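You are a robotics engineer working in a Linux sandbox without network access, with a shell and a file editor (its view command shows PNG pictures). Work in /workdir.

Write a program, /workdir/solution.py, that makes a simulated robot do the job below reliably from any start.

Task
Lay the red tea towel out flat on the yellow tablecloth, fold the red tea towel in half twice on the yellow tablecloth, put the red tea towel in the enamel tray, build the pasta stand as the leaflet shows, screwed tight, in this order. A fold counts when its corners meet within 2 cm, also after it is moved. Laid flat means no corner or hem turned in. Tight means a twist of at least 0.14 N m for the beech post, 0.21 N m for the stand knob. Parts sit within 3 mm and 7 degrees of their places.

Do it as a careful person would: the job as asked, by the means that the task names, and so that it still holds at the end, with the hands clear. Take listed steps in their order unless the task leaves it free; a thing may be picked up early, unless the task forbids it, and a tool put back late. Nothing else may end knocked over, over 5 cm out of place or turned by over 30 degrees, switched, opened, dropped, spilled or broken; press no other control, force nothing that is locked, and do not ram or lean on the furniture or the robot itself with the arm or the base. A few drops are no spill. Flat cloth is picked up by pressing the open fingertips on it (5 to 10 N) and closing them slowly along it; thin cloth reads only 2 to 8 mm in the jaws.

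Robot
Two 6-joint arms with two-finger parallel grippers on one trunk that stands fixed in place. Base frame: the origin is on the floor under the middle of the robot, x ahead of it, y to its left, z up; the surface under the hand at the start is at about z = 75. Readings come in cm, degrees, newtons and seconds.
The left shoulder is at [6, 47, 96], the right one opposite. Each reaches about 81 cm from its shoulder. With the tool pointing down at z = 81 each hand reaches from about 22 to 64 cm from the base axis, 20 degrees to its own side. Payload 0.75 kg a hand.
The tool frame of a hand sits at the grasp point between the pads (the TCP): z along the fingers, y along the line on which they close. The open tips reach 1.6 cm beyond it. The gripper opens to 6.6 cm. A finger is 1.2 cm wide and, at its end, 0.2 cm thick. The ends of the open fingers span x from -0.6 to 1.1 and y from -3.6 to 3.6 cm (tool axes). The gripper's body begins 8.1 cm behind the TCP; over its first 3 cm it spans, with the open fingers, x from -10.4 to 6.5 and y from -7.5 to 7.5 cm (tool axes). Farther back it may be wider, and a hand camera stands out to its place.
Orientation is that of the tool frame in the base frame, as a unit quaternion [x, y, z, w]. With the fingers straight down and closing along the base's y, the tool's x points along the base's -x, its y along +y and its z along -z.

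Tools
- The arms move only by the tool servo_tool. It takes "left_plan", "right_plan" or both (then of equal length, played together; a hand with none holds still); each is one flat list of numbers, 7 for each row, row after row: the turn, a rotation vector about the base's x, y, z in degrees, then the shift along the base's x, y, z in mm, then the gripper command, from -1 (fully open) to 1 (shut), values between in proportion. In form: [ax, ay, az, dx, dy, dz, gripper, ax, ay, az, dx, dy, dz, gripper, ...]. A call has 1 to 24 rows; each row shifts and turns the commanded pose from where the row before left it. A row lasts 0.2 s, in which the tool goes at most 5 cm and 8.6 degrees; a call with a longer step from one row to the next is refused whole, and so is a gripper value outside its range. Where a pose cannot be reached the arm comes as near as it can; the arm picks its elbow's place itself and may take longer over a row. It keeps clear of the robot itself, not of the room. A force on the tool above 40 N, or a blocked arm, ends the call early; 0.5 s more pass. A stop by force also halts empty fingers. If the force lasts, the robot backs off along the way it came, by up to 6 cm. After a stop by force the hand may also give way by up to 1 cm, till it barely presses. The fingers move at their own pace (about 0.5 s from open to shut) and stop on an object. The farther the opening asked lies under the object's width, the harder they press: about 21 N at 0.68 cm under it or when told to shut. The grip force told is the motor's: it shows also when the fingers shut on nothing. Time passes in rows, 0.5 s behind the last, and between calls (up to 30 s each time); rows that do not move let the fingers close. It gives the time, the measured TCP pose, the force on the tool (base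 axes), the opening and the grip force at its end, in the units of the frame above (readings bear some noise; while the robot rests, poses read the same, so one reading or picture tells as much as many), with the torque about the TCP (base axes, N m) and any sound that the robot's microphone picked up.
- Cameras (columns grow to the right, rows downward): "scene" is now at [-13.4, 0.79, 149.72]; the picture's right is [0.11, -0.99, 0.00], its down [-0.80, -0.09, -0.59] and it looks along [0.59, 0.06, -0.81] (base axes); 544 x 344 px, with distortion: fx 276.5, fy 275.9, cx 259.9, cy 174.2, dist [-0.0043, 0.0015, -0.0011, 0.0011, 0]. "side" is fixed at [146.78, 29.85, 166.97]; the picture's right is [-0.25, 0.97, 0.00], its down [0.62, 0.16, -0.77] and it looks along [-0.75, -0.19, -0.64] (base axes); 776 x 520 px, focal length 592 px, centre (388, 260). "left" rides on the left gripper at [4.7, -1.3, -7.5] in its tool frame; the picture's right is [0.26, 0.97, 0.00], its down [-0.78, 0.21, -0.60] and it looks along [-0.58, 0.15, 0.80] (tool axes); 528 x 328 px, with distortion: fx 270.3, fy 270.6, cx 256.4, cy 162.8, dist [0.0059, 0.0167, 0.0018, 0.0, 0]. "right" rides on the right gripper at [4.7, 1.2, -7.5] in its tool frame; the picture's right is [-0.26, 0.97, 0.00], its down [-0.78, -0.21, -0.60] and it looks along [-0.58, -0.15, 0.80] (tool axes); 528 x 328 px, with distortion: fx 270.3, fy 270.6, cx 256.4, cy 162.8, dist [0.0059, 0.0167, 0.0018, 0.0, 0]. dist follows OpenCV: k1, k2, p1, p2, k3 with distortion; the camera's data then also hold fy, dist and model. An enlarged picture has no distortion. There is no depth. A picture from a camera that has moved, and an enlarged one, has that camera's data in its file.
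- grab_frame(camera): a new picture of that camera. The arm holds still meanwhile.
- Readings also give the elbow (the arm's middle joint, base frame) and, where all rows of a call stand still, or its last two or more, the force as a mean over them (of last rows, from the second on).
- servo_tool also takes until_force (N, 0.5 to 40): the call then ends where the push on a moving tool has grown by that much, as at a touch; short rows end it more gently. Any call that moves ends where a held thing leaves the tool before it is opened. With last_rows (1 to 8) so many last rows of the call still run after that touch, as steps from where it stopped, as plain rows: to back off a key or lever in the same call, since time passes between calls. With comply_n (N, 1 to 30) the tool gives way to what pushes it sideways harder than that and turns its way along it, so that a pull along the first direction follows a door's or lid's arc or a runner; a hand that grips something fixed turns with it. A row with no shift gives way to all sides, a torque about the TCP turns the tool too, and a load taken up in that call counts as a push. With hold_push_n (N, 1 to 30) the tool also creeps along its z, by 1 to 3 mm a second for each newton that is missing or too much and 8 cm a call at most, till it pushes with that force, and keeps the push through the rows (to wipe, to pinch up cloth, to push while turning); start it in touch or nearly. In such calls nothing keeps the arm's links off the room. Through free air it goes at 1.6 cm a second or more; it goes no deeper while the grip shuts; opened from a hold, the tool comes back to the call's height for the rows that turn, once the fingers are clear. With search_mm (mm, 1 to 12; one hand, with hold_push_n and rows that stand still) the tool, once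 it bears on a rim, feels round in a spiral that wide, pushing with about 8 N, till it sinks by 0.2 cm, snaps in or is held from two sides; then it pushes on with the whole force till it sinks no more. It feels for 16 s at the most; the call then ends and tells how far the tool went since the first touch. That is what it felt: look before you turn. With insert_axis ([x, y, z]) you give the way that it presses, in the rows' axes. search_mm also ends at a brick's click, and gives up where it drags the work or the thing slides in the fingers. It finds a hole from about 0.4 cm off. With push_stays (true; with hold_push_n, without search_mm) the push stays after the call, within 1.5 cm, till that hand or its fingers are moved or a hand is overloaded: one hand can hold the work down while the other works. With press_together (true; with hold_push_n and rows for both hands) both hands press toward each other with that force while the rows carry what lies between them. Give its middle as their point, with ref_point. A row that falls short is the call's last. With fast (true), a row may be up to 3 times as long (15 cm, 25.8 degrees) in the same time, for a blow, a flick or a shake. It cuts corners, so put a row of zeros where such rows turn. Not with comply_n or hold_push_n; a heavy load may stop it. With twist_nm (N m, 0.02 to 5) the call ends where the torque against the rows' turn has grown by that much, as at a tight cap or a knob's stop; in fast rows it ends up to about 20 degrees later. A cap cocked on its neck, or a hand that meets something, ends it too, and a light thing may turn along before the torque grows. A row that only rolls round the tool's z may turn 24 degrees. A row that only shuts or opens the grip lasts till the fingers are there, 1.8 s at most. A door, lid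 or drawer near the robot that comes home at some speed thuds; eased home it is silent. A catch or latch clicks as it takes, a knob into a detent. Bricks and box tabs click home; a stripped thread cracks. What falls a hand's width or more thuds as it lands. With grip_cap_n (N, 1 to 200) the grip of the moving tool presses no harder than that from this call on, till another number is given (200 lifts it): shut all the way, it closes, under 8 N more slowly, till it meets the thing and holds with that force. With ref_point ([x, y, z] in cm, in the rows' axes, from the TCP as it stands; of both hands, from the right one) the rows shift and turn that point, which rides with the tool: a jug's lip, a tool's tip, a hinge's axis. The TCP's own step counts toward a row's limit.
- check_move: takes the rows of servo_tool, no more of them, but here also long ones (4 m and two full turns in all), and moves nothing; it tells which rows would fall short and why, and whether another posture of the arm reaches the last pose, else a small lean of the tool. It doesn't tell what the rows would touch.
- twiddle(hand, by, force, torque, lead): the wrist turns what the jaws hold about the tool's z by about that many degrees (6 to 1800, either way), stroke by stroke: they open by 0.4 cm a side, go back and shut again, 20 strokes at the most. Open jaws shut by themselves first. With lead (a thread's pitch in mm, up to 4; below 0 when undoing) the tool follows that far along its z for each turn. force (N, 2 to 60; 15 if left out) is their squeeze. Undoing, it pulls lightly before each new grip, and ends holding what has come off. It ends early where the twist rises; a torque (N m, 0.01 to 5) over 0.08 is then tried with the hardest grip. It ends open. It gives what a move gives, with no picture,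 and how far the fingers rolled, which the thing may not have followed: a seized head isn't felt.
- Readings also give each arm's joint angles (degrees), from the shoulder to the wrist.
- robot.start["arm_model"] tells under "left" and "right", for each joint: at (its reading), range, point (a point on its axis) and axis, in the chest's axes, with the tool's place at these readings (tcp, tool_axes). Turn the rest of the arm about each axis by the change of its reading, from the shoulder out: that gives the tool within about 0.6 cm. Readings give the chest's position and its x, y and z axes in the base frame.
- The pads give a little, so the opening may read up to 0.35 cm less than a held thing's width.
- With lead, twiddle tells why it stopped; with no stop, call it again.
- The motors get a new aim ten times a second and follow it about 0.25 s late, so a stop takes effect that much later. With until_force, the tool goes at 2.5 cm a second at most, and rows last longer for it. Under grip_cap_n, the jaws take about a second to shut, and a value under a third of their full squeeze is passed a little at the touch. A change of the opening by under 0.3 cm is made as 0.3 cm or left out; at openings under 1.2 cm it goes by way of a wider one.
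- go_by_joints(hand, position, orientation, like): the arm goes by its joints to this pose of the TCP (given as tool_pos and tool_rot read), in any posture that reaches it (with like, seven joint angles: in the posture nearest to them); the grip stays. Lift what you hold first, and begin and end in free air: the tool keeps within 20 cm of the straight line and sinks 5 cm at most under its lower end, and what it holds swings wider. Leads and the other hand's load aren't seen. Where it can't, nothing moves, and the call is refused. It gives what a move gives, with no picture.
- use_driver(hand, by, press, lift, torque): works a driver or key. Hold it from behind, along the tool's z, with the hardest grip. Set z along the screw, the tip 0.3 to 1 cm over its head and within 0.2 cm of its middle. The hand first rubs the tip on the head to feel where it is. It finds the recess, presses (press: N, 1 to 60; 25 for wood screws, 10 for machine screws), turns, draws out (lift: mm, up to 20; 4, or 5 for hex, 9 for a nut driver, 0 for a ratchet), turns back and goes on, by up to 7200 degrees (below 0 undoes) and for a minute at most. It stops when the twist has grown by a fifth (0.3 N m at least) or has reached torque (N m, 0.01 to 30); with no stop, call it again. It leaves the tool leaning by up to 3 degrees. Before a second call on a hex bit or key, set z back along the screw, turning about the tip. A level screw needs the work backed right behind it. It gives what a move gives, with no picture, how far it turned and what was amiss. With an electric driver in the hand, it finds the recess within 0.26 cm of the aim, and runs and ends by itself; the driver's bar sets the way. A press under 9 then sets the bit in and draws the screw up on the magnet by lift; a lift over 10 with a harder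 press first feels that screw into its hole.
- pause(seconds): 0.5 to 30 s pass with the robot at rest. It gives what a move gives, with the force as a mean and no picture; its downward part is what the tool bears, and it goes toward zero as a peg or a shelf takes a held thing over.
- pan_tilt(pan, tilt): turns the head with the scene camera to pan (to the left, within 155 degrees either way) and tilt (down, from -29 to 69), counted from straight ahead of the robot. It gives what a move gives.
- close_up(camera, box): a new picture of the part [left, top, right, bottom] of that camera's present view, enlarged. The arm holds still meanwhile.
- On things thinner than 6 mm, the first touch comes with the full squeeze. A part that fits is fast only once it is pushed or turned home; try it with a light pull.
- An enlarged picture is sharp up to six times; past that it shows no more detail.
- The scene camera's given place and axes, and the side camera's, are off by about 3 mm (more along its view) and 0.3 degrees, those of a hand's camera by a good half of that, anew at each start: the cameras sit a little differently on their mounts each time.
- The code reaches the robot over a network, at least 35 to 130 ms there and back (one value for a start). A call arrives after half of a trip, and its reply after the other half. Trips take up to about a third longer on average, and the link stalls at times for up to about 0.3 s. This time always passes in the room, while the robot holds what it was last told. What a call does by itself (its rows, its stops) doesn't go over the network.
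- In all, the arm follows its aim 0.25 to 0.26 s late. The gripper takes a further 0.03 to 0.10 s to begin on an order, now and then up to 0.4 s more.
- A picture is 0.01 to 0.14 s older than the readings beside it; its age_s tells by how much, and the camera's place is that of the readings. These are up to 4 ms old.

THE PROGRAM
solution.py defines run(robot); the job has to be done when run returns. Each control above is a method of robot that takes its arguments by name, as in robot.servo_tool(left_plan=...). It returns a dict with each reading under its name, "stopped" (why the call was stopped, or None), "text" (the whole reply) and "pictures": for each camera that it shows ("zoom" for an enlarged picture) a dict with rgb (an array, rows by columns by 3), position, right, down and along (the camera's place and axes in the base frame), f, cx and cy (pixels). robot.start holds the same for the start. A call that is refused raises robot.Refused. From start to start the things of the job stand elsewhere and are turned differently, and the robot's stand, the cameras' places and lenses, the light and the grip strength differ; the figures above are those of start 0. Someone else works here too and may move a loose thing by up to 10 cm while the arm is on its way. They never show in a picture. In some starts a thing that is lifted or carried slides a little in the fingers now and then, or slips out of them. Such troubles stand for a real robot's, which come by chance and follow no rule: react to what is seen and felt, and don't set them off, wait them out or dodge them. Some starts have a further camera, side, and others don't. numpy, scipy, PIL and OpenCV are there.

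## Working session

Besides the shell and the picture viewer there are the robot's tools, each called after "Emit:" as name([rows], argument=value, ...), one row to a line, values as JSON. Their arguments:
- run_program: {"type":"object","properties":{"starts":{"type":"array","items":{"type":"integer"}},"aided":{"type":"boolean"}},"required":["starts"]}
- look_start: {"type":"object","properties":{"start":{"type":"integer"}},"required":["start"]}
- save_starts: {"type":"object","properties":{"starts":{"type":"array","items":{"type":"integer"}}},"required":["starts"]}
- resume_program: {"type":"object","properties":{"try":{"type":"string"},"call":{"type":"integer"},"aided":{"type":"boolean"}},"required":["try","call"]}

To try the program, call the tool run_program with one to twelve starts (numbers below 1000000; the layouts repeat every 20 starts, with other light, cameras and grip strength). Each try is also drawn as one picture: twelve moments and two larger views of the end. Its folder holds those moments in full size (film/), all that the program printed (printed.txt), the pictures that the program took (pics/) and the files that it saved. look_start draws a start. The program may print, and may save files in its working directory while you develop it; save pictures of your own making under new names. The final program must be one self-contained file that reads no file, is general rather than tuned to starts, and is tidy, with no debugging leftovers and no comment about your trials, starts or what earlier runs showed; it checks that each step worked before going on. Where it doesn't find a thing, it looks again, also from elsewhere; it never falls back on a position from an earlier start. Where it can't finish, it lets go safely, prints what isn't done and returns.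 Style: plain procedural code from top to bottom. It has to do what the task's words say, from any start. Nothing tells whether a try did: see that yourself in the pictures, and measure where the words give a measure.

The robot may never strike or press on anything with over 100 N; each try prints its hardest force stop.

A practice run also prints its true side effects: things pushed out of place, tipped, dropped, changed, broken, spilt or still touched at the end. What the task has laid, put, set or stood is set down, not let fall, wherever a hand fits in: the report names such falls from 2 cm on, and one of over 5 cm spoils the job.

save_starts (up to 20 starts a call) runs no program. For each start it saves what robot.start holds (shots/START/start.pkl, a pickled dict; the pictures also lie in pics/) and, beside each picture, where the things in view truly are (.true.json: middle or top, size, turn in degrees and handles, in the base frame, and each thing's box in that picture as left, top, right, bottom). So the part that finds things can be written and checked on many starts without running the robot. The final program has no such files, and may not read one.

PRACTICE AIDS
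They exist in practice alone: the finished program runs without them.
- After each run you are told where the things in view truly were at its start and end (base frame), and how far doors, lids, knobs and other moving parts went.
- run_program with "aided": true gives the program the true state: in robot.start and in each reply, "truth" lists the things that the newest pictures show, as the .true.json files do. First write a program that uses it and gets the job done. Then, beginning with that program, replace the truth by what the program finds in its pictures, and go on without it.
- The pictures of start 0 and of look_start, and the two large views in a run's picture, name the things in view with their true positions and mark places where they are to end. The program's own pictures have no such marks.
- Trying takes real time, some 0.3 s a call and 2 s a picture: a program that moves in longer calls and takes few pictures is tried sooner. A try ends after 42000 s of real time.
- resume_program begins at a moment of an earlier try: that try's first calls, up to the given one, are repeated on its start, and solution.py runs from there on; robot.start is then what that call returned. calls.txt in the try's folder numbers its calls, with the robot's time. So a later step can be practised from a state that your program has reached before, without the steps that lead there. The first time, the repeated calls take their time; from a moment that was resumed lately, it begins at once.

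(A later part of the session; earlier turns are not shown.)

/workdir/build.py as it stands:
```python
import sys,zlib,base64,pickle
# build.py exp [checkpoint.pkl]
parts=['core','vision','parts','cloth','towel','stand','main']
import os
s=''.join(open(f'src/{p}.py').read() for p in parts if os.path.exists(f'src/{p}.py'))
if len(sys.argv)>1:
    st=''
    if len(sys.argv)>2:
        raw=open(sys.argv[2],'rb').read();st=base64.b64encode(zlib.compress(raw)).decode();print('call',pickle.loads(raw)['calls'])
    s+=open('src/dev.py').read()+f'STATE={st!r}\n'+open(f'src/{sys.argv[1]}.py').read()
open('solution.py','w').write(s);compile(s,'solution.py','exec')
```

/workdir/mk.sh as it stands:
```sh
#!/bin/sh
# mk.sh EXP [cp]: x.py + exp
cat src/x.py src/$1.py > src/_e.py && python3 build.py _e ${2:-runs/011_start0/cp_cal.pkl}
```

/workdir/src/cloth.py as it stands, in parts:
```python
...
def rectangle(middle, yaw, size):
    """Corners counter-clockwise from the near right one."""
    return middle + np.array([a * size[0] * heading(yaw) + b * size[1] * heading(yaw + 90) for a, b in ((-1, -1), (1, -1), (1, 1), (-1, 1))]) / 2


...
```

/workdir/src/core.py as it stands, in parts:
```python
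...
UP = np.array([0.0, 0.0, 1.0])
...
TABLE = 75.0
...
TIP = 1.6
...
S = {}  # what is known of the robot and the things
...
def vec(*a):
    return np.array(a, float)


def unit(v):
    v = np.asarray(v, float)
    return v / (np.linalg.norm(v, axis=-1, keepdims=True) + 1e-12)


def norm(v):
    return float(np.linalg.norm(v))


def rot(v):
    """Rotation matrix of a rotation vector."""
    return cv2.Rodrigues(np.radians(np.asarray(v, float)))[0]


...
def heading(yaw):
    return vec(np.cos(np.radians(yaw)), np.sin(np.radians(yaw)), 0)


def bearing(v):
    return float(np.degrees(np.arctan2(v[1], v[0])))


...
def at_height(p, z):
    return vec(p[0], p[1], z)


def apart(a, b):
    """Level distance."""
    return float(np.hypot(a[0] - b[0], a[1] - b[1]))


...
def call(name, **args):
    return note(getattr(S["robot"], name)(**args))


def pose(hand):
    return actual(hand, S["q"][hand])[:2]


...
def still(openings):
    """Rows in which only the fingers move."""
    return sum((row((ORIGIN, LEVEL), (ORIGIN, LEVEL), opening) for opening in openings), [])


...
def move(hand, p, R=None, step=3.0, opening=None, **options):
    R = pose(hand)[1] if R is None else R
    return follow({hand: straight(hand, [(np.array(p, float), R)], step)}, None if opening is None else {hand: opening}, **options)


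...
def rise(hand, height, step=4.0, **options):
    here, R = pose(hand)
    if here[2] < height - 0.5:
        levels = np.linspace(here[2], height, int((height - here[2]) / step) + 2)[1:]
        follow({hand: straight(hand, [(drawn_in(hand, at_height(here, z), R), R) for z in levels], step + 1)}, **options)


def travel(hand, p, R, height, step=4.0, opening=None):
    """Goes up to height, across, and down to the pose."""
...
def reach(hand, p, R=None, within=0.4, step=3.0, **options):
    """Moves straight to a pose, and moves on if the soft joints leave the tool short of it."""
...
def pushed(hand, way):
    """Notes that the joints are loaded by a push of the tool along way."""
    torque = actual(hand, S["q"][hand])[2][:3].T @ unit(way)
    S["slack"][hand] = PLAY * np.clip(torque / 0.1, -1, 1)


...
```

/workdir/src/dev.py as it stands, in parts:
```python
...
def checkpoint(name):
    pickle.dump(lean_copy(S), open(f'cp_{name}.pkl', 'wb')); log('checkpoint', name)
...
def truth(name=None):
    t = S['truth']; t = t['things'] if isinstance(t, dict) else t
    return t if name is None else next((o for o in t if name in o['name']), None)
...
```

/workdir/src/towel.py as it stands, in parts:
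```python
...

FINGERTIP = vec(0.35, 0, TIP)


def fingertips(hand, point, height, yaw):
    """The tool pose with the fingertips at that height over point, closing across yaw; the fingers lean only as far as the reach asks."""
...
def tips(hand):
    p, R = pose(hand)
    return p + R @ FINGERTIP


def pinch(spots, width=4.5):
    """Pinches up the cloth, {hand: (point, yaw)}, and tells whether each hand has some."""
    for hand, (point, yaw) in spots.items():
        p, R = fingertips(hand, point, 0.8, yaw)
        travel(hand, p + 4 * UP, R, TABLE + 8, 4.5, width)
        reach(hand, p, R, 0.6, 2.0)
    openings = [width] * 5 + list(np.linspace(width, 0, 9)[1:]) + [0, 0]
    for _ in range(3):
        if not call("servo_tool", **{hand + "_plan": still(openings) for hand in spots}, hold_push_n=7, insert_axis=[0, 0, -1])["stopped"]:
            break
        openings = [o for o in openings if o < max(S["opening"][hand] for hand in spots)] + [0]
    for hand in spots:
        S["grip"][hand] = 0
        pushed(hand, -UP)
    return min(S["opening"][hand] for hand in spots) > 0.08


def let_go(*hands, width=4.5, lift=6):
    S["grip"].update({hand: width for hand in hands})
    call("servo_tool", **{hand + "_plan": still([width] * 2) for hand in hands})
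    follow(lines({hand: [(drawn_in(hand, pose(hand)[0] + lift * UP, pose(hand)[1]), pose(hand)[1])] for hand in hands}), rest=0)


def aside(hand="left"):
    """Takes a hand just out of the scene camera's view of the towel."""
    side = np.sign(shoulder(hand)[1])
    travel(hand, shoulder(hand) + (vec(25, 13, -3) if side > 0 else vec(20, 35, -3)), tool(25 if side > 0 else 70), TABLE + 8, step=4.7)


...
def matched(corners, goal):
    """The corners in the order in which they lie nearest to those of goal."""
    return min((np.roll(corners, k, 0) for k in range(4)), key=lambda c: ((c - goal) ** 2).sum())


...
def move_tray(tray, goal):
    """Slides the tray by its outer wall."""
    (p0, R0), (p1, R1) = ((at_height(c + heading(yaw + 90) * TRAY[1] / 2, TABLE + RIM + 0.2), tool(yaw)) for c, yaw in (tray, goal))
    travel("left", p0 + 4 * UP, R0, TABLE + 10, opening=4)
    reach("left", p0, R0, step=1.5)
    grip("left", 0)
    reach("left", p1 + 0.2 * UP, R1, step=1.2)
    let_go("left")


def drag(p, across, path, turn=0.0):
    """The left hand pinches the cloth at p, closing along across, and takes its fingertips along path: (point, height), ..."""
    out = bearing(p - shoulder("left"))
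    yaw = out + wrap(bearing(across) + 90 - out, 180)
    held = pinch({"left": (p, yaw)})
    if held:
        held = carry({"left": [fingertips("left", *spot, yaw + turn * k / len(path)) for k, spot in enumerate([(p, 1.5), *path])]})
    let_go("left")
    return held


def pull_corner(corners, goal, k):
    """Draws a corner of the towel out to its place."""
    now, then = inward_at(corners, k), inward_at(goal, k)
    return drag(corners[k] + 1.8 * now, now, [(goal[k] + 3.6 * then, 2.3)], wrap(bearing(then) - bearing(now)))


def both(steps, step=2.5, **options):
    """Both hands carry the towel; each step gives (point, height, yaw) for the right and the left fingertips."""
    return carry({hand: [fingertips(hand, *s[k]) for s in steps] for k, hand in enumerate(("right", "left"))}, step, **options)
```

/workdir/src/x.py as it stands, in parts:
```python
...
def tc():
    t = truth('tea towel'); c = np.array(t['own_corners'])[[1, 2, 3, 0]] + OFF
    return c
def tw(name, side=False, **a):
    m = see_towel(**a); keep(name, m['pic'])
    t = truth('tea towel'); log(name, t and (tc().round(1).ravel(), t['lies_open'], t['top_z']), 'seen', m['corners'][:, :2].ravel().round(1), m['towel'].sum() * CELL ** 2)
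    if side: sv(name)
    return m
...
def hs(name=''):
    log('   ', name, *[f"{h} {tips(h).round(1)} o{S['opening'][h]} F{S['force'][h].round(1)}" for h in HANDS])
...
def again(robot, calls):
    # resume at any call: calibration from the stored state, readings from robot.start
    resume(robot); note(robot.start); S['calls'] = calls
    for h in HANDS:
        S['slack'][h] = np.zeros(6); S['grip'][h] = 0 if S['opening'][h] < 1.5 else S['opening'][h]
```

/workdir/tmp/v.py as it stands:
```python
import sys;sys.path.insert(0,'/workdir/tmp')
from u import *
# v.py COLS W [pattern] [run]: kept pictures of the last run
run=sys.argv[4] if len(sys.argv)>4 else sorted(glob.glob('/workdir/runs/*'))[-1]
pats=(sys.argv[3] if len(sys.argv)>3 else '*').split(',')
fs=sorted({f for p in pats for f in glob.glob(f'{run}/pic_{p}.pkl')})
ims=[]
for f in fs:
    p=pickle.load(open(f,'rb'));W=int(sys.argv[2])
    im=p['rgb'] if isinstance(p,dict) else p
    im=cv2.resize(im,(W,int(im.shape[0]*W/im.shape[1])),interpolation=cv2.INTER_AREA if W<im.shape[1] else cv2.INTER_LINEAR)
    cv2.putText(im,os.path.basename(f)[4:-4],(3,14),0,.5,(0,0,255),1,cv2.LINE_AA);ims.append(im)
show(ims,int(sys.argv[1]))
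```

Emit:
resume_program(try="019_start0", call=31, aided=true)

```text
start 0: the program crashed; ended at 144 s after 38 calls; force stops 0; side effects: towel tray was pushed out of place; pasta towel is still touched; picture: runs/020_start0/film.png
truly, at the start (base frame, cm): red tea towel middle [46.5, 27.4, 76.0], its own corners [[29.7, 34.5, 75.1], [28.4, 21.3, 75.1], [63.8, 21.8, 75.1], [61.5, 36.3, 75.1]], 51% lying open; yellow tablecloth top [58.6, 16.1, 75.0], turned -90.0 degrees; towel tray top [39.6, 48.6, 75.4], turned -75.0 degrees; marble foot middle [50.1, 3.1, 77.6], turned -90.0 degrees; walnut hub middle [34.6, 5.1, 77.0], turned -90.0 degrees; brass washer middle [49.1, -12.9, 76.9], turned -90.0 degrees; drying rod middle [36.1, -2.4, 77.1], turned -90.0 degrees; drying rod middle [36.1, -6.2, 77.1], turned -90.0 degrees; drying rod middle [36.1, -10.0, 77.1], turned -90.0 degrees; drying rod middle [36.1, -13.8, 77.1], turned -90.0 degrees; drying rod middle [36.1, -17.6, 77.1], turned -90.0 degrees; drying rod middle [36.1, -21.4, 77.1], turned -90.0 degrees; drying rod middle [36.1, -25.2, 77.1], turned -90.0 degrees; drying rod middle [36.1, -29.0, 77.1], turned -90.0 degrees; beech post middle [55.6, -17.8, 77.7], turned 0.0 degrees; stand knob middle [49.1, -20.9, 77.4], turned -90.0 degrees
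truly, at the end (base frame, cm): red tea towel middle [45.4, 26.5, 75.6], its own corners [[53.5, 37.1, 78.2], [30.7, 30.1, 75.1], [56.2, 10.0, 76.1], [58.1, 37.7, 75.1]], 60% lying open; yellow tablecloth top [58.6, 16.1, 75.0], turned -90.0 degrees; towel tray top [40.0, 62.4, 75.4], turned -90.0 degrees; marble foot middle [50.1, 3.1, 77.6], turned -90.0 degrees; walnut hub middle [34.6, 5.1, 77.0], turned -90.0 degrees; brass washer middle [49.1, -12.9, 76.9], turned -90.0 degrees; drying rod middle [36.1, -2.4, 77.1], turned -90.0 degrees; drying rod middle [36.1, -6.2, 77.1], turned -90.0 degrees; drying rod middle [36.1, -10.0, 77.1], turned -90.0 degrees; drying rod middle [36.1, -13.8, 77.1], turned -90.0 degrees; drying rod middle [36.1, -17.6, 77.1], turned -90.0 degrees; drying rod middle [36.1, -21.4, 77.1], turned -90.0 degrees; drying rod middle [36.1, -25.2, 77.1], turned -90.0 degrees; drying rod middle [36.1, -29.0, 77.1], turned -90.0 degrees; beech post middle [55.6, -17.8, 77.7], turned 0.0 degrees; stand knob middle [49.1, -20.9, 77.4], turned -90.0 degrees
Traceback (most recent call last):
  File "solution.py", line 1210, in run
    both([over(13, 12.5), over(8, 8), over(4.05, 3.5)], 2); both([over(4.05, 3)], 1); hs('over'); tw('over', 1)
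                                                            ~~~~^^^^^^^^^^^^^^^^^^^^
  File "solution.py", line 1120, in both
    return carry({hand: [fingertips(hand, *s[k]) for s in steps] for k, hand in enumerate(("right", "left"))}, step, **options)
  File "solution.py", line 246, in carry
    ways = lines(paths, step)
  File "solution.py", line 239, in lines
    raise Failed(f"the {hand} arm does not reach {np.round(p + by).tolist()}")
<run_path>.Failed: the right arm does not reach [52.0, 12.0, 79.0]
```

```bash
cd /workdir && cat runs/020_start0/log.txt; python3 tmp/v.py 4 480
```

```text
[70#32 216]     start left [ 26.9  34.7 113. ] o1.04 F[ 4.7 -2.   2.3] right [ 27.   15.1 114.1] o0.25 F[ 4.9 12.   3.8]
[71#33 224]     start left [ 26.8  34.9 111.9] o1.04 F[-0.3 -0.8  2.6] right [ 26.8  14.9 111.3] o0.25 F[2.3 7.7 4.7]
[73#35 232] hang (array([ 27. ,  14.4, 110.6,  26.2,  16.8,  77. ,  30.7,  42. ,  79.5,  27.4,  37. , 110.2]), 0.09, 113.9) seen [64.4 69.8 34.  44.8 29.8 18.4 66.4 31.2] 1251.52
[76#37 248]     laid left [27.1 34.7 79.2] o1.04 F[ 4.1 -2.7 -3.4] right [26.8 14.1 80.6] o0.22 F[-2.3 -6.4 -1.5]
[76#38 249] held (array([26.8, 13.4, 80.2, 58.8, 10.6, 76.2, 60.3, 38. , 75.1, 24.8, 38.4, 79.9]), 0.9, 82.0) seen [60.2 37.8 34.  39.4 29.6 17.2 59.4 10.6] 637.76
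[87#45 271] laid (array([21.7, 13.8, 74.5, 58.8, 10.6, 76.1, 60.3, 38. , 75.1, 23. , 40.8, 75.9]), 1.0, 76.3) seen [22.  13.8 59.4 10.6 60.  38.  23.6 40.6] 1003.36
[87#46 272] checkpoint laid
[107#51 344]   stopped: servo_tool stopped in row 4 (left hand): the held thing left the tool; the commanded pose is now the measured one
[117#57 361] flat (array([21.7, 13.8, 74.5, 58.9, 10.6, 76.1, 60.2, 37.8, 75.1, 23. , 40.8, 75.9]), 0.99, 76.3) seen [22.  13.8 59.4 10.6 59.8 37.8 23.6 40.6] 999.32
[117#58 362] checkpoint flat
[137#65 418]     pinched left [24.6 39.  75. ] o0.58 F[2.5 0.1 9.7] right [23.7 15.2 75.5] o0.61 F[-1.2 -5.   8.6]
[139#66 425]   stopped: servo_tool stopped in row 4 (right hand): the held thing left the tool; the commanded pose is now the measured one
[139#66 425]     back left [25.4 38.8 79. ] o0.25 F[1.  0.  2.4] right [24.2 15.1 77.8] o0.0 F[-3.5 -7.9  1.3]
[139#67 426] back (array([20.9, 14.6, 72.4, 56.6, 10.4, 76.2, 58.5, 38. , 75.1, 25.6, 39.8, 80.3]), 0.95, 80.4) seen [28.4 40.4 21.8 17.6 57.4 10.4 58.2 37.8] 751.96
```

View /workdir/tmp/m.png

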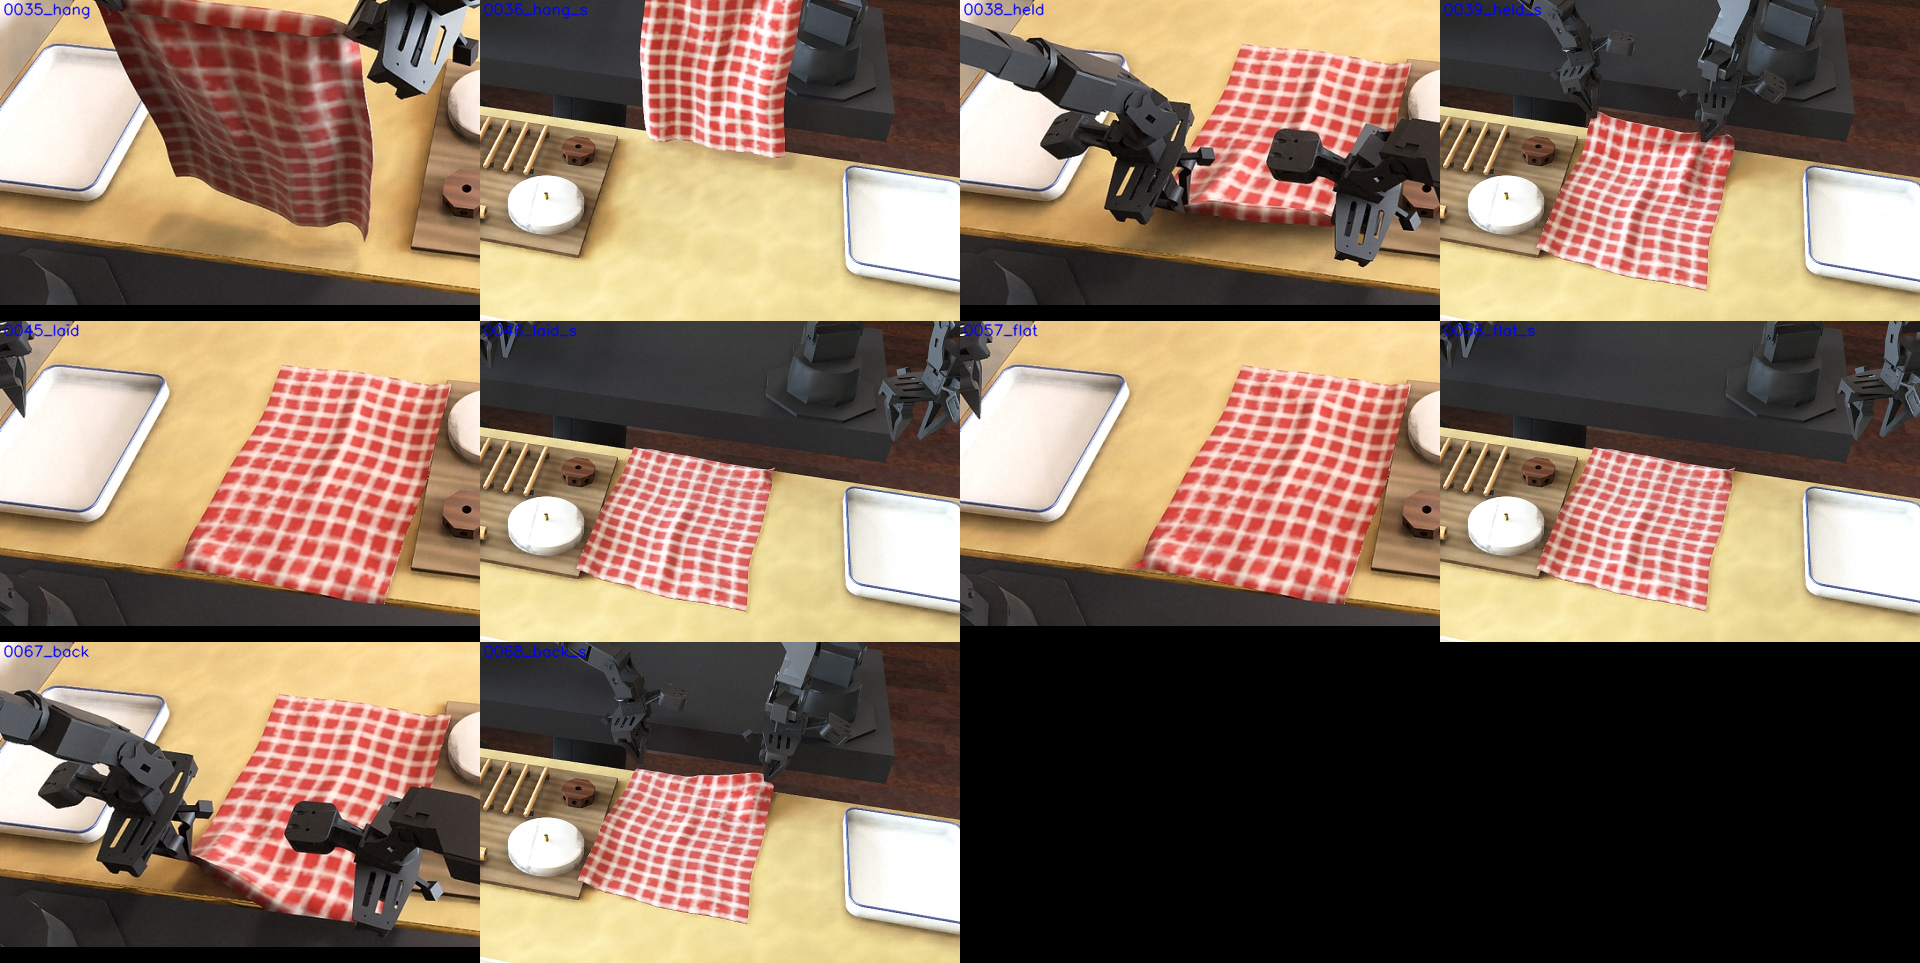

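```bash
cd /workdir
python3 - <<'E'
s=open('src/towel.py').read()
s=s.replace("FINGERTIP = vec(0.35, 0, TIP)\n","FINGERTIP = vec(0.35, 0, TIP)\nGAPE, BITE = 5.0, 5.1  # how wide a pinch begins, and how far from the edge it then holds the cloth\nINSET = BITE - GAPE / 2\n")
s=s.replace("def pinch(spots, width=4.5):","def pinch(spots, width=GAPE):").replace("def let_go(*hands, width=4.5, lift=6):","def let_go(*hands, width=GAPE, lift=6):")
s=s.replace("corners[k] + 1.8 * now, now, [(goal[k] + 3.6 * then, 2.3)]","corners[k] + INSET * now, now, [(goal[k] + (BITE - 0.5) * then, 2.5)]")
s=s.replace('''    held = pinch({"left": (p, yaw)})
''','''    held = pinch({"left": (p, yaw)})
    hs('drag')
''').replace('''    let_go("left")
    return held''','''    hs('end')
    let_go("left")
    return held''')
open('src/towel.py','w').write(s)
E
cat > src/e11.py <<'E'

def run(robot):
    again(robot, 31); Y = 13.2
    span = apart(tips('left'), tips('right')) + 0.8
    def edge(x, h, y=2.0, dx=0, dh=0): return (vec(x, Y + y, 0), h, 90), (vec(x + dx, Y + y + span, 0), h + dh, 90)
    tail = ((43, 20, 3), (38, 14, 3), (34, 9, 3), (31, 5, 2.5), (29, 3.5, 2.5), (28.9, 3.5, 2.5))
    for name, path in dict(v1=((25, 37, 0), (35, 37, 1.2), (45, 37, 2.4), (50, 36.5, 3), (50, 33, 3), (47, 26, 3)),
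                           v2=((25, 37, 0), (38, 37, 1.5), (49, 37, 3), (50, 35.5, 3), (49, 30, 3), (46, 25, 3)),
                           v3=((25, 37, 1), (35, 37, 1.8), (45, 37, 2.6), (50, 35.5, 3), (49.5, 31, 3), (47, 25, 3))).items():
        if name != 'v1': both([edge(33, 12), edge(32, 26), edge(*path[0], dx=-1, dh=-1)], 3.5)
        both([edge(*path[0], dx=-1, dh=-1)], 1.5); call('pause', seconds=1.0); hs('start')
        both([edge(*s, dx=-1, dh=-1 * (s[1] > 10)) for s in path[1:] + tail], 14.5, fast=True)
        hs('laid'); tw(name)
    let_go('left', 'right'); aside('right'); aside(); tw('laid', 1); checkpoint('laid')
    t = tc(); far = (t[1] + t[2]) / 2; u = heading(bearing(t[2] - t[1]) - 90)
    if far[0] < 60.5:
        drag(far - INSET * u, u, [(vec(62.5 - BITE, Y + 13.5, 0), 2.5)], -bearing(u)); aside(); tw('flat', 1)
    checkpoint('flat')
    if truth('tea towel')['lies_open'] < 0.93: return
    c = tc(); v = unit(at_height(c[3] - c[0], 0)); u = np.cross(v, UP); yaw = bearing(v)
    if not pinch(dict(right=(c[0] + INSET * u + 1.0 * v, yaw), left=(c[3] + INSET * u - 1.5 * v, yaw))): return hs('empty')
    hs('pinched')
    span = apart(tips('left'), tips('right')); inset = (tips('right') - c[0]) @ v
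    if not both([((tips('right'), 2, yaw), (tips('left'), 2, yaw)), edge(27.5, 12, 1.5), edge(27, 23.5, 1.5), edge(27, 18, 1.5), edge(28, 15, 1.5)]): return hs('lost')
    hs('back'); tw('back', 1); checkpoint('back')
    t = tc(); v = unit(at_height(t[2] - t[1], 0)); u = np.cross(v, UP); yaw = bearing(v)
    o = (t[1] + t[2]) / 2 - (27.1 / 2 - inset) * v
    def over(d, h): return (o - d * u, h, yaw), (o - d * u + span * v, h, yaw)
    both([over(13, 12), over(8.5, 8), over(BITE, 3.5)], 2); both([over(BITE, 3)], 1); hs('over'); tw('over', 1)
    let_go('left', 'right'); aside('right'); aside(); m = tw('fold1', 1); checkpoint('fold1')
    c = matched(m['corners'], rectangle(m['corners'].mean(0), 0, (19, 27)))
    v = unit(c[2] + c[3] - c[0] - c[1])
    a, b = 0.45 * c[0] + 0.55 * c[1], 0.45 * c[3] + 0.55 * c[2]
    w = norm(b - a); mid = (a + b) / 2
    drag(a + INSET * v, v, [(mid + d * v, z) for d, z in ((-6, 5), (-1, 8), (4, 7), (w / 2 - BITE, 3.5))]); aside()
    tw('fold2', 1); checkpoint('fold2')
E
./mk.sh e11 runs/019_start0/cp_laid.pkl
```

```text
call 39
```

Emit:
resume_program(try="019_start0", call=31, aided=true)

```text
start 0: the program ran to its end; ended at 128 s after 32 calls; force stops 0; side effects: towel tray was pushed out of place; picture: runs/021_start0/film.png
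truly, at the start (base frame, cm): red tea towel middle [46.5, 27.4, 76.0], its own corners [[29.7, 34.5, 75.1], [28.4, 21.3, 75.1], [63.8, 21.8, 75.1], [61.5, 36.3, 75.1]], 51% lying open; yellow tablecloth top [58.6, 16.1, 75.0], turned -90.0 degrees; towel tray top [39.6, 48.6, 75.4], turned -75.0 degrees; marble foot middle [50.1, 3.1, 77.6], turned -90.0 degrees; walnut hub middle [34.6, 5.1, 77.0], turned -90.0 degrees; brass washer middle [49.1, -12.9, 76.9], turned -90.0 degrees; drying rod middle [36.1, -2.4, 77.1], turned -90.0 degrees; drying rod middle [36.1, -6.2, 77.1], turned -90.0 degrees; drying rod middle [36.1, -10.0, 77.1], turned -90.0 degrees; drying rod middle [36.1, -13.8, 77.1], turned -90.0 degrees; drying rod middle [36.1, -17.6, 77.1], turned -90.0 degrees; drying rod middle [36.1, -21.4, 77.1], turned -90.0 degrees; drying rod middle [36.1, -25.2, 77.1], turned -90.0 degrees; drying rod middle [36.1, -29.0, 77.1], turned -90.0 degrees; beech post middle [55.6, -17.8, 77.7], turned 0.0 degrees; stand knob middle [49.1, -20.9, 77.4], turned -90.0 degrees
truly, at the end (base frame, cm): red tea towel middle [45.4, 26.7, 75.4], its own corners [[28.1, 41.9, 75.8], [27.2, 14.8, 75.1], [64.0, 17.4, 75.1], [51.7, 36.0, 75.1]], 80% lying open; yellow tablecloth top [58.6, 16.1, 75.0], turned -90.0 degrees; towel tray top [40.0, 62.4, 75.4], turned -90.0 degrees; marble foot middle [50.1, 3.1, 77.6], turned -90.0 degrees; walnut hub middle [34.6, 5.1, 77.0], turned -90.0 degrees; brass washer middle [49.1, -12.9, 76.9], turned -90.0 degrees; drying rod middle [36.1, -2.4, 77.1], turned -90.0 degrees; drying rod middle [36.1, -6.2, 77.1], turned -90.0 degrees; drying rod middle [36.1, -10.0, 77.1], turned -90.0 degrees; drying rod middle [36.1,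 -13.8, 77.1], turned -90.0 degrees; drying rod middle [36.1, -17.6, 77.1], turned -90.0 degrees; drying rod middle [36.1, -21.4, 77.1], turned -90.0 degrees; drying rod middle [36.1, -25.2, 77.1], turned -90.0 degrees; drying rod middle [36.1, -29.0, 77.1], turned -90.0 degrees; beech post middle [55.6, -17.8, 77.7], turned 0.0 degrees; stand knob middle [49.1, -20.9, 77.4], turned -90.0 degrees
```

```bash
cd /workdir && cat runs/021_start0/log.txt; cat runs/021_start0/calls.txt | sed -n 31,50p; python3 tmp/v.py 4 480
```

```text
[72#33 45]     start left [ 23.9  32.9 112. ] o1.04 F[ 3.6 -2.7  2.5] right [ 25.1  13.  114.2] o0.25 F[ 4.  11.9  4.4]
[75#34 60]     laid left [27.5 35.5 79. ] o1.04 F[ 4.9 -2.8 -3.7] right [28.3 14.7 80.2] o0.22 F[-2.1 -5.  -0.4]
[75#35 61] v1 (array([28.4, 14. , 79.7, 60.9, 13.4, 75.1, 60.2, 41.2, 75.1, 28.9, 37.4, 77.3]), 0.88, 81.5) seen [31.2 17.6 60.6 13.6 59.8 41.2 31.  37. ] 655.88
[82#38 86]     start left [ 23.9  32.6 111.1] o1.04 F[-2.5  2.6 -4.6] right [ 24.9  13.1 112.8] o0.22 F[ 3.6 12.2  5.2]
[85#39 101]     laid left [27.5 35.6 79. ] o1.04 F[ 3.9 -2.8 -3. ] right [28.3 14.7 79.9] o0.22 F[-1.5 -0.9 -1. ]
[85#40 102] v2 (array([28.4, 14. , 79.5, 57.5, 11.2, 76.1, 58.9, 38.6, 75.1, 25.1, 39. , 80.6]), 0.84, 81.2) seen [57.8 11.2 58.6 38.4 33.4 39.8 28.6 16.8] 607.56
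[92#43 129]     start left [ 24.3  33.4 111.2] o1.04 F[ 0.3 -0.1  2. ] right [ 24.9  14.1 112.7] o0.22 F[ 4.1 12.7  5.6]
[95#44 143]     laid left [27.6 35.5 78.7] o1.04 F[ 4.2 -2.1 -1.8] right [28.1 14.7 79.8] o0.22 F[ 2.7  9.9 -0.8]
[95#45 144] v3 (array([28.2, 14. , 79.3, 59.3, 14.4, 75.1, 51.8, 37. , 75.1, 25.6, 39.6, 80.3]), 0.75, 81.0) seen [34.2 40.  30.2 17.2 58.8 14.2 56.8 37.6] 541.32
[105#51 161] laid (array([22.1, 14.6, 74.9, 59.3, 14.4, 75.1, 51.9, 37. , 75.1, 23.9, 41.6, 75.8]), 0.87, 78.4) seen [56.8 37.8 24.4 41.6 22.2 14.6 58.8 14.2] 890.28
[105#52 162] checkpoint laid
[115#55 189]     drag left [53.1 24.9 75.3] o0.25 F[ 4.  -0.8 10. ] right [ 25.9 -12.5  92.5] o5.04 F[0.6 1.5 2.6]
[117#56 197]     end left [57.1 26.5 77.2] o0.25 F[-9.   4.4  0.6] right [ 25.9 -12.5  92.5] o5.04 F[0.1 1.2 2.6]
[127#62 211] flat (array([27.6, 15. , 75.1, 64.4, 17.6, 75.1, 52.1, 36.2, 75.1, 28.5, 42.2, 75.8]), 0.8, 78.1) seen [29.2 42.2 28.  15.2 61.6 15.6 58.2 36.8] 822.88
[127#63 212] checkpoint flat
31 68.2 s servo_tool
32 70.3 s servo_tool
33 71.9 s pause
34 75.1 s servo_tool
35 75.2 s close_up
36 78.8 s servo_tool
37 80.0 s servo_tool
38 81.6 s pause
39 85.1 s servo_tool
40 85.2 s close_up
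41 88.7 s servo_tool
42 90.1 s servo_tool
43 91.7 s pause
44 95.0 s servo_tool
45 95.0 s close_up
46 96.9 s servo_tool
47 98.3 s servo_tool
48 100.6 s servo_tool
49 101.6 s servo_tool
50 105.1 s servo_tool
```

View /workdir/tmp/m.png

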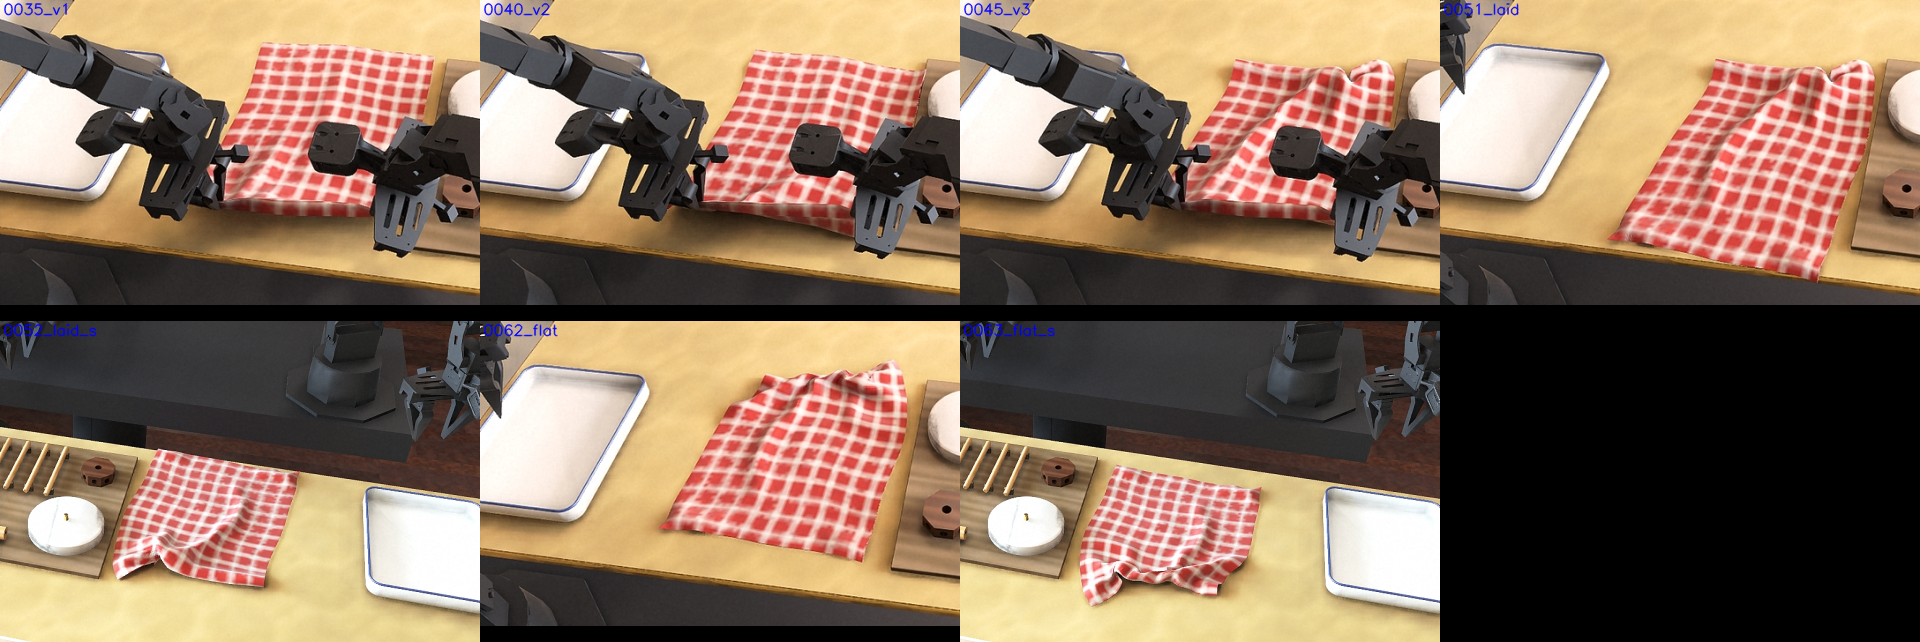

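```bash
cd /workdir
python3 - <<'E'
s=open('src/towel.py').read()
a=s.index('def pinch('); b=s.index('def let_go(')
s=s[:a]+'''def hover(spots, opening):
    """Brings the fingertips to just above the cloth, {hand: (point, yaw)}."""
    for hand, (point, yaw) in spots.items():
        p, R = fingertips(hand, point, 0.6, yaw)
        travel(hand, p + 4 * UP, R, TABLE + 8, 4.5, opening)
        reach(hand, p, R, 0.5, 2.0)


def press(hands, openings, push):
    """Presses the fingertips on the cloth while the fingers move through openings."""
    for _ in range(3):
        if not call("servo_tool", **{hand + "_plan": still(openings) for hand in hands}, hold_push_n=push, insert_axis=[0, 0, -1])["stopped"]:
            break
        openings = [o for o in openings if o < max(S["opening"][hand] for hand in hands)] + openings[-1:]
    for hand in hands:
        S["grip"][hand] = openings[-1]
        pushed(hand, -UP)


def pinch(spots):
    """Pinches up the cloth, {hand: (point, yaw)}, and tells whether each hand has some."""
    hover(spots, GAPE)
    press(spots, [GAPE] * 5 + [4.2, 3.3, 2.4, 1.4, 0, 0], 7)
    return min(S["opening"][hand] for hand in spots) > 0.08


def slide(p, to, yaw, turn=0.0):
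    """The left hand presses its open fingertips on the cloth at p and slides it along."""
    hover({"left": (p, yaw)}, 6)
    press(["left"], [6] * 5, 4)
    here, R = pose("left")
    move("left", here + at_height(to - p, 0), rot(turn * UP) @ R, 0.9, hold_push_n=4, insert_axis=[0, 0, -1])
    pushed("left", -UP)
    rise("left", TABLE + 8, rest=0)


'''+s[b:]
open('src/towel.py','w').write(s)
E
cat > src/e12.py <<'E'

def run(robot):
    again(robot, 31); Y = 13.2
    span = apart(tips('left'), tips('right')) + 0.8
    def edge(x, h, y=2.0, dx=0, dh=0): return (vec(x, Y + y, 0), h, 90), (vec(x + dx, Y + y + span, 0), h + dh, 90)
    path = ((25, 37.5, 0), (35, 37.5, 1.2), (45, 37.5, 2.4), (50, 37.2, 3), (50, 34.5, 3), (47, 27, 3), (43, 20, 3), (38, 14, 3), (34, 9, 3), (31, 5, 2.5), (29, 3.5, 2.5), (28.9, 3.5, 2.5))
    both([edge(*path[0], dx=-1)], 1.5); call('pause', seconds=1.0); hs('start')
    both([edge(*s, dx=-1) for s in path[1:]], 14.5, fast=True)
    let_go('left', 'right'); aside('right'); aside(); tw('laid', 1); checkpoint('laid')
    if truth('tea towel')['lies_open'] < 0.93: return
    t = tc(); far = (t[1] + t[2]) / 2; u = heading(bearing(t[2] - t[1]) - 90)
    if far[0] < 61.5:
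        slide(far - 3 * u, vec(62.5 - 3, Y + 13.8, 0), bearing(u), -bearing(u)); aside(); tw('flat', 1)
    checkpoint('flat')
    c = tc(); v = unit(at_height(c[3] - c[0], 0)); u = np.cross(v, UP); yaw = bearing(v)
    if not pinch(dict(right=(c[0] + INSET * u + 1.0 * v, yaw), left=(c[3] + INSET * u - 1.5 * v, yaw))): return hs('empty')
    hs('pinched')
    span = apart(tips('left'), tips('right')); inset = (tips('right') - c[0]) @ v
    if not both([((tips('right'), 2, yaw), (tips('left'), 2, yaw)), edge(27.5, 12, 1.5), edge(27, 23.5, 1.5), edge(27, 18, 1.5), edge(28, 15, 1.5)]): return hs('lost')
    hs('back'); tw('back', 1); checkpoint('back')
    t = tc(); v = unit(at_height(t[2] - t[1], 0)); u = np.cross(v, UP); yaw = bearing(v)
    o = (t[1] + t[2]) / 2 - (27.1 / 2 - inset) * v
    def over(d, h): return (o - d * u, h, yaw), (o - d * u + span * v, h, yaw)
    both([over(13, 12), over(8.5, 8), over(BITE, 3.5)], 2); both([over(BITE, 3)], 1); hs('over'); tw('over', 1)
    let_go('left', 'right'); aside('right'); aside(); m = tw('fold1', 1); checkpoint('fold1')
    c = matched(m['corners'], rectangle(m['corners'].mean(0), 0, (19, 27)))
    v = unit(c[2] + c[3] - c[0] - c[1])
    a, b = 0.45 * c[0] + 0.55 * c[1], 0.45 * c[3] + 0.55 * c[2]
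    w = norm(b - a); mid = (a + b) / 2
    drag(a + INSET * v, v, [(mid + d * v, z) for d, z in ((-6, 5), (-1, 8), (4, 7), (w / 2 - BITE, 3.5))]); aside()
    tw('fold2', 1); checkpoint('fold2')
E
./mk.sh e12 runs/019_start0/cp_laid.pkl
```

```text
call 39
```

Emit:
resume_program(try="019_start0", call=31, aided=true)

```text
start 0: the program ran to its end; ended at 162 s after 53 calls; force stops 0; side effects: towel tray was pushed out of place; picture: runs/022_start0/film.png
truly, at the start (base frame, cm): red tea towel middle [46.5, 27.4, 76.0], its own corners [[29.7, 34.5, 75.1], [28.4, 21.3, 75.1], [63.8, 21.8, 75.1], [61.5, 36.3, 75.1]], 51% lying open; yellow tablecloth top [58.6, 16.1, 75.0], turned -90.0 degrees; towel tray top [39.6, 48.6, 75.4], turned -75.0 degrees; marble foot middle [50.1, 3.1, 77.6], turned -90.0 degrees; walnut hub middle [34.6, 5.1, 77.0], turned -90.0 degrees; brass washer middle [49.1, -12.9, 76.9], turned -90.0 degrees; drying rod middle [36.1, -2.4, 77.1], turned -90.0 degrees; drying rod middle [36.1, -6.2, 77.1], turned -90.0 degrees; drying rod middle [36.1, -10.0, 77.1], turned -90.0 degrees; drying rod middle [36.1, -13.8, 77.1], turned -90.0 degrees; drying rod middle [36.1, -17.6, 77.1], turned -90.0 degrees; drying rod middle [36.1, -21.4, 77.1], turned -90.0 degrees; drying rod middle [36.1, -25.2, 77.1], turned -90.0 degrees; drying rod middle [36.1, -29.0, 77.1], turned -90.0 degrees; beech post middle [55.6, -17.8, 77.7], turned 0.0 degrees; stand knob middle [49.1, -20.9, 77.4], turned -90.0 degrees
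truly, at the end (base frame, cm): red tea towel middle [38.3, 32.7, 75.9], its own corners [[38.1, 39.0, 76.2], [41.1, 40.3, 77.6], [46.5, 36.5, 78.6], [45.9, 40.7, 75.1]], 25% lying open; yellow tablecloth top [58.6, 16.1, 75.0], turned -90.0 degrees; towel tray top [40.0, 62.4, 75.4], turned -90.0 degrees; marble foot middle [50.1, 3.1, 77.6], turned -90.0 degrees; walnut hub middle [34.6, 5.1, 77.0], turned -90.0 degrees; brass washer middle [49.1, -12.9, 76.9], turned -90.0 degrees; drying rod middle [36.1, -2.4, 77.1], turned -90.0 degrees; drying rod middle [36.1, -6.2, 77.1], turned -90.0 degrees; drying rod middle [36.1, -10.0, 77.1], turned -90.0 degrees; drying rod middle [36.1, -13.8, 77.1], turned -90.0 degrees; drying rod middle [36.1, -17.6, 77.1], turned -90.0 degrees; drying rod middle [36.1, -21.4, 77.1], turned -90.0 degrees; drying rod middle [36.1, -25.2, 77.1], turned -90.0 degrees; drying rod middle [36.1, -29.0, 77.1], turned -90.0 degrees; beech post middle [55.6, -17.8, 77.7], turned 0.0 degrees; stand knob middle [49.1, -20.9, 77.4], turned -90.0 degrees
```

```bash
cd /workdir && cat runs/022_start0/log.txt; python3 tmp/v.py 4 480
```

```text
[72#33 31]     start left [ 23.9  32.8 113.5] o1.04 F[ 4.2 -2.5  3. ] right [ 25.1  13.1 114.7] o0.25 F[ 4.1 12.1  4.7]
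[85#40 57] laid (array([23.8, 14. , 75.1, 60.8, 13.4, 75.1, 60.3, 41.2, 75.1, 24.3, 41.4, 75.1]), 1.0, 76.7) seen [24.2 40.2 24.  14.2 60.6 13.4 60.  41.2] 1002.2
[85#41 58] checkpoint laid
[100#50 83] flat (array([24.2, 13.8, 75.1, 61.9, 12.8, 75.1, 61.4, 40.8, 75.1, 24.6, 41.4, 75.9]), 1.0, 76.5) seen [61.  40.8 25.2 40.8 24.6 14.  61.6 13. ] 1010.12
[100#51 83] checkpoint flat
[120#58 128]     pinched left [27.3 39.5 75. ] o0.72 F[ 2.8  0.  11.1] right [26.9 15.4 75.5] o0.36 F[-2.8 -8.2  8.4]
[124#59 144]     back left [27.9 38.7 90.1] o0.25 F[-0.2  0.6  3. ] right [28.  15.  89.3] o0.22 F[1.6 2.8 4.7]
[124#60 145] back (array([27.4, 14.2, 88.1, 47.4, 13.8, 75.1, 46.3, 41.6, 75.1, 27.9, 39. , 92.5]), 0.57, 92.5) seen [29.  13.2 46.6 22.2 46.2 41.4 30.4 42.2] 416.76
[124#61 147] checkpoint back
[129#63 165]     over left [41.1 39.7 77.7] o0.25 F[-4.3 -0.1  2. ] right [42.1 15.4 76.8] o0.25 F[ 5.5  9.1 -0.2]
[129#64 166] over (array([41.3, 14.8, 75.8, 47.6, 14.2, 75.1, 46.3, 41.6, 75.1, 41. , 40. , 80. ]), 0.48, 80.0) seen [30.8 12.8 45.8 14.8 46.2 40.8 29.8 40.6] 438.4
[141#72 190] fold1 (array([42.6, 14.4, 75.3, 47.6, 13.8, 75.1, 46.3, 41.6, 75.1, 38.2, 40.8, 77.2]), 0.5, 77.7) seen [30.6 13.  47.2 14.2 46.2 41.2 29.8 40.8] 471.96
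[141#73 191] checkpoint fold1
[151#77 211]   stopped: servo_tool stopped in row 8 (left hand): the held thing left the tool; the commanded pose is now the measured one
[153#78 225]     drag left [39.8 16.  75.1] o1.15 F[-2.5  2.2  8.7] right [ 25.6 -12.4  92.3] o5.04 F[-0.3 -0.2  0. ]
[157#79 241]     end left [39.2 35.5 79.2] o0.32 F[ 1.  -1.3  2.8] right [ 25.6 -12.4  92.3] o5.04 F[-0.1 -1.3 -0.1]
[162#83 254] fold2 (array([41.5, 40.6, 77.6, 46.9, 36.8, 78.6, 46.3, 41. , 75.1, 38.5, 39.2, 76.2]), 0.25, 79.1) seen [30.6 27.4 48.4 27.  47.2 41.  30.4 40.2] 240.08
[162#84 255] checkpoint fold2
```

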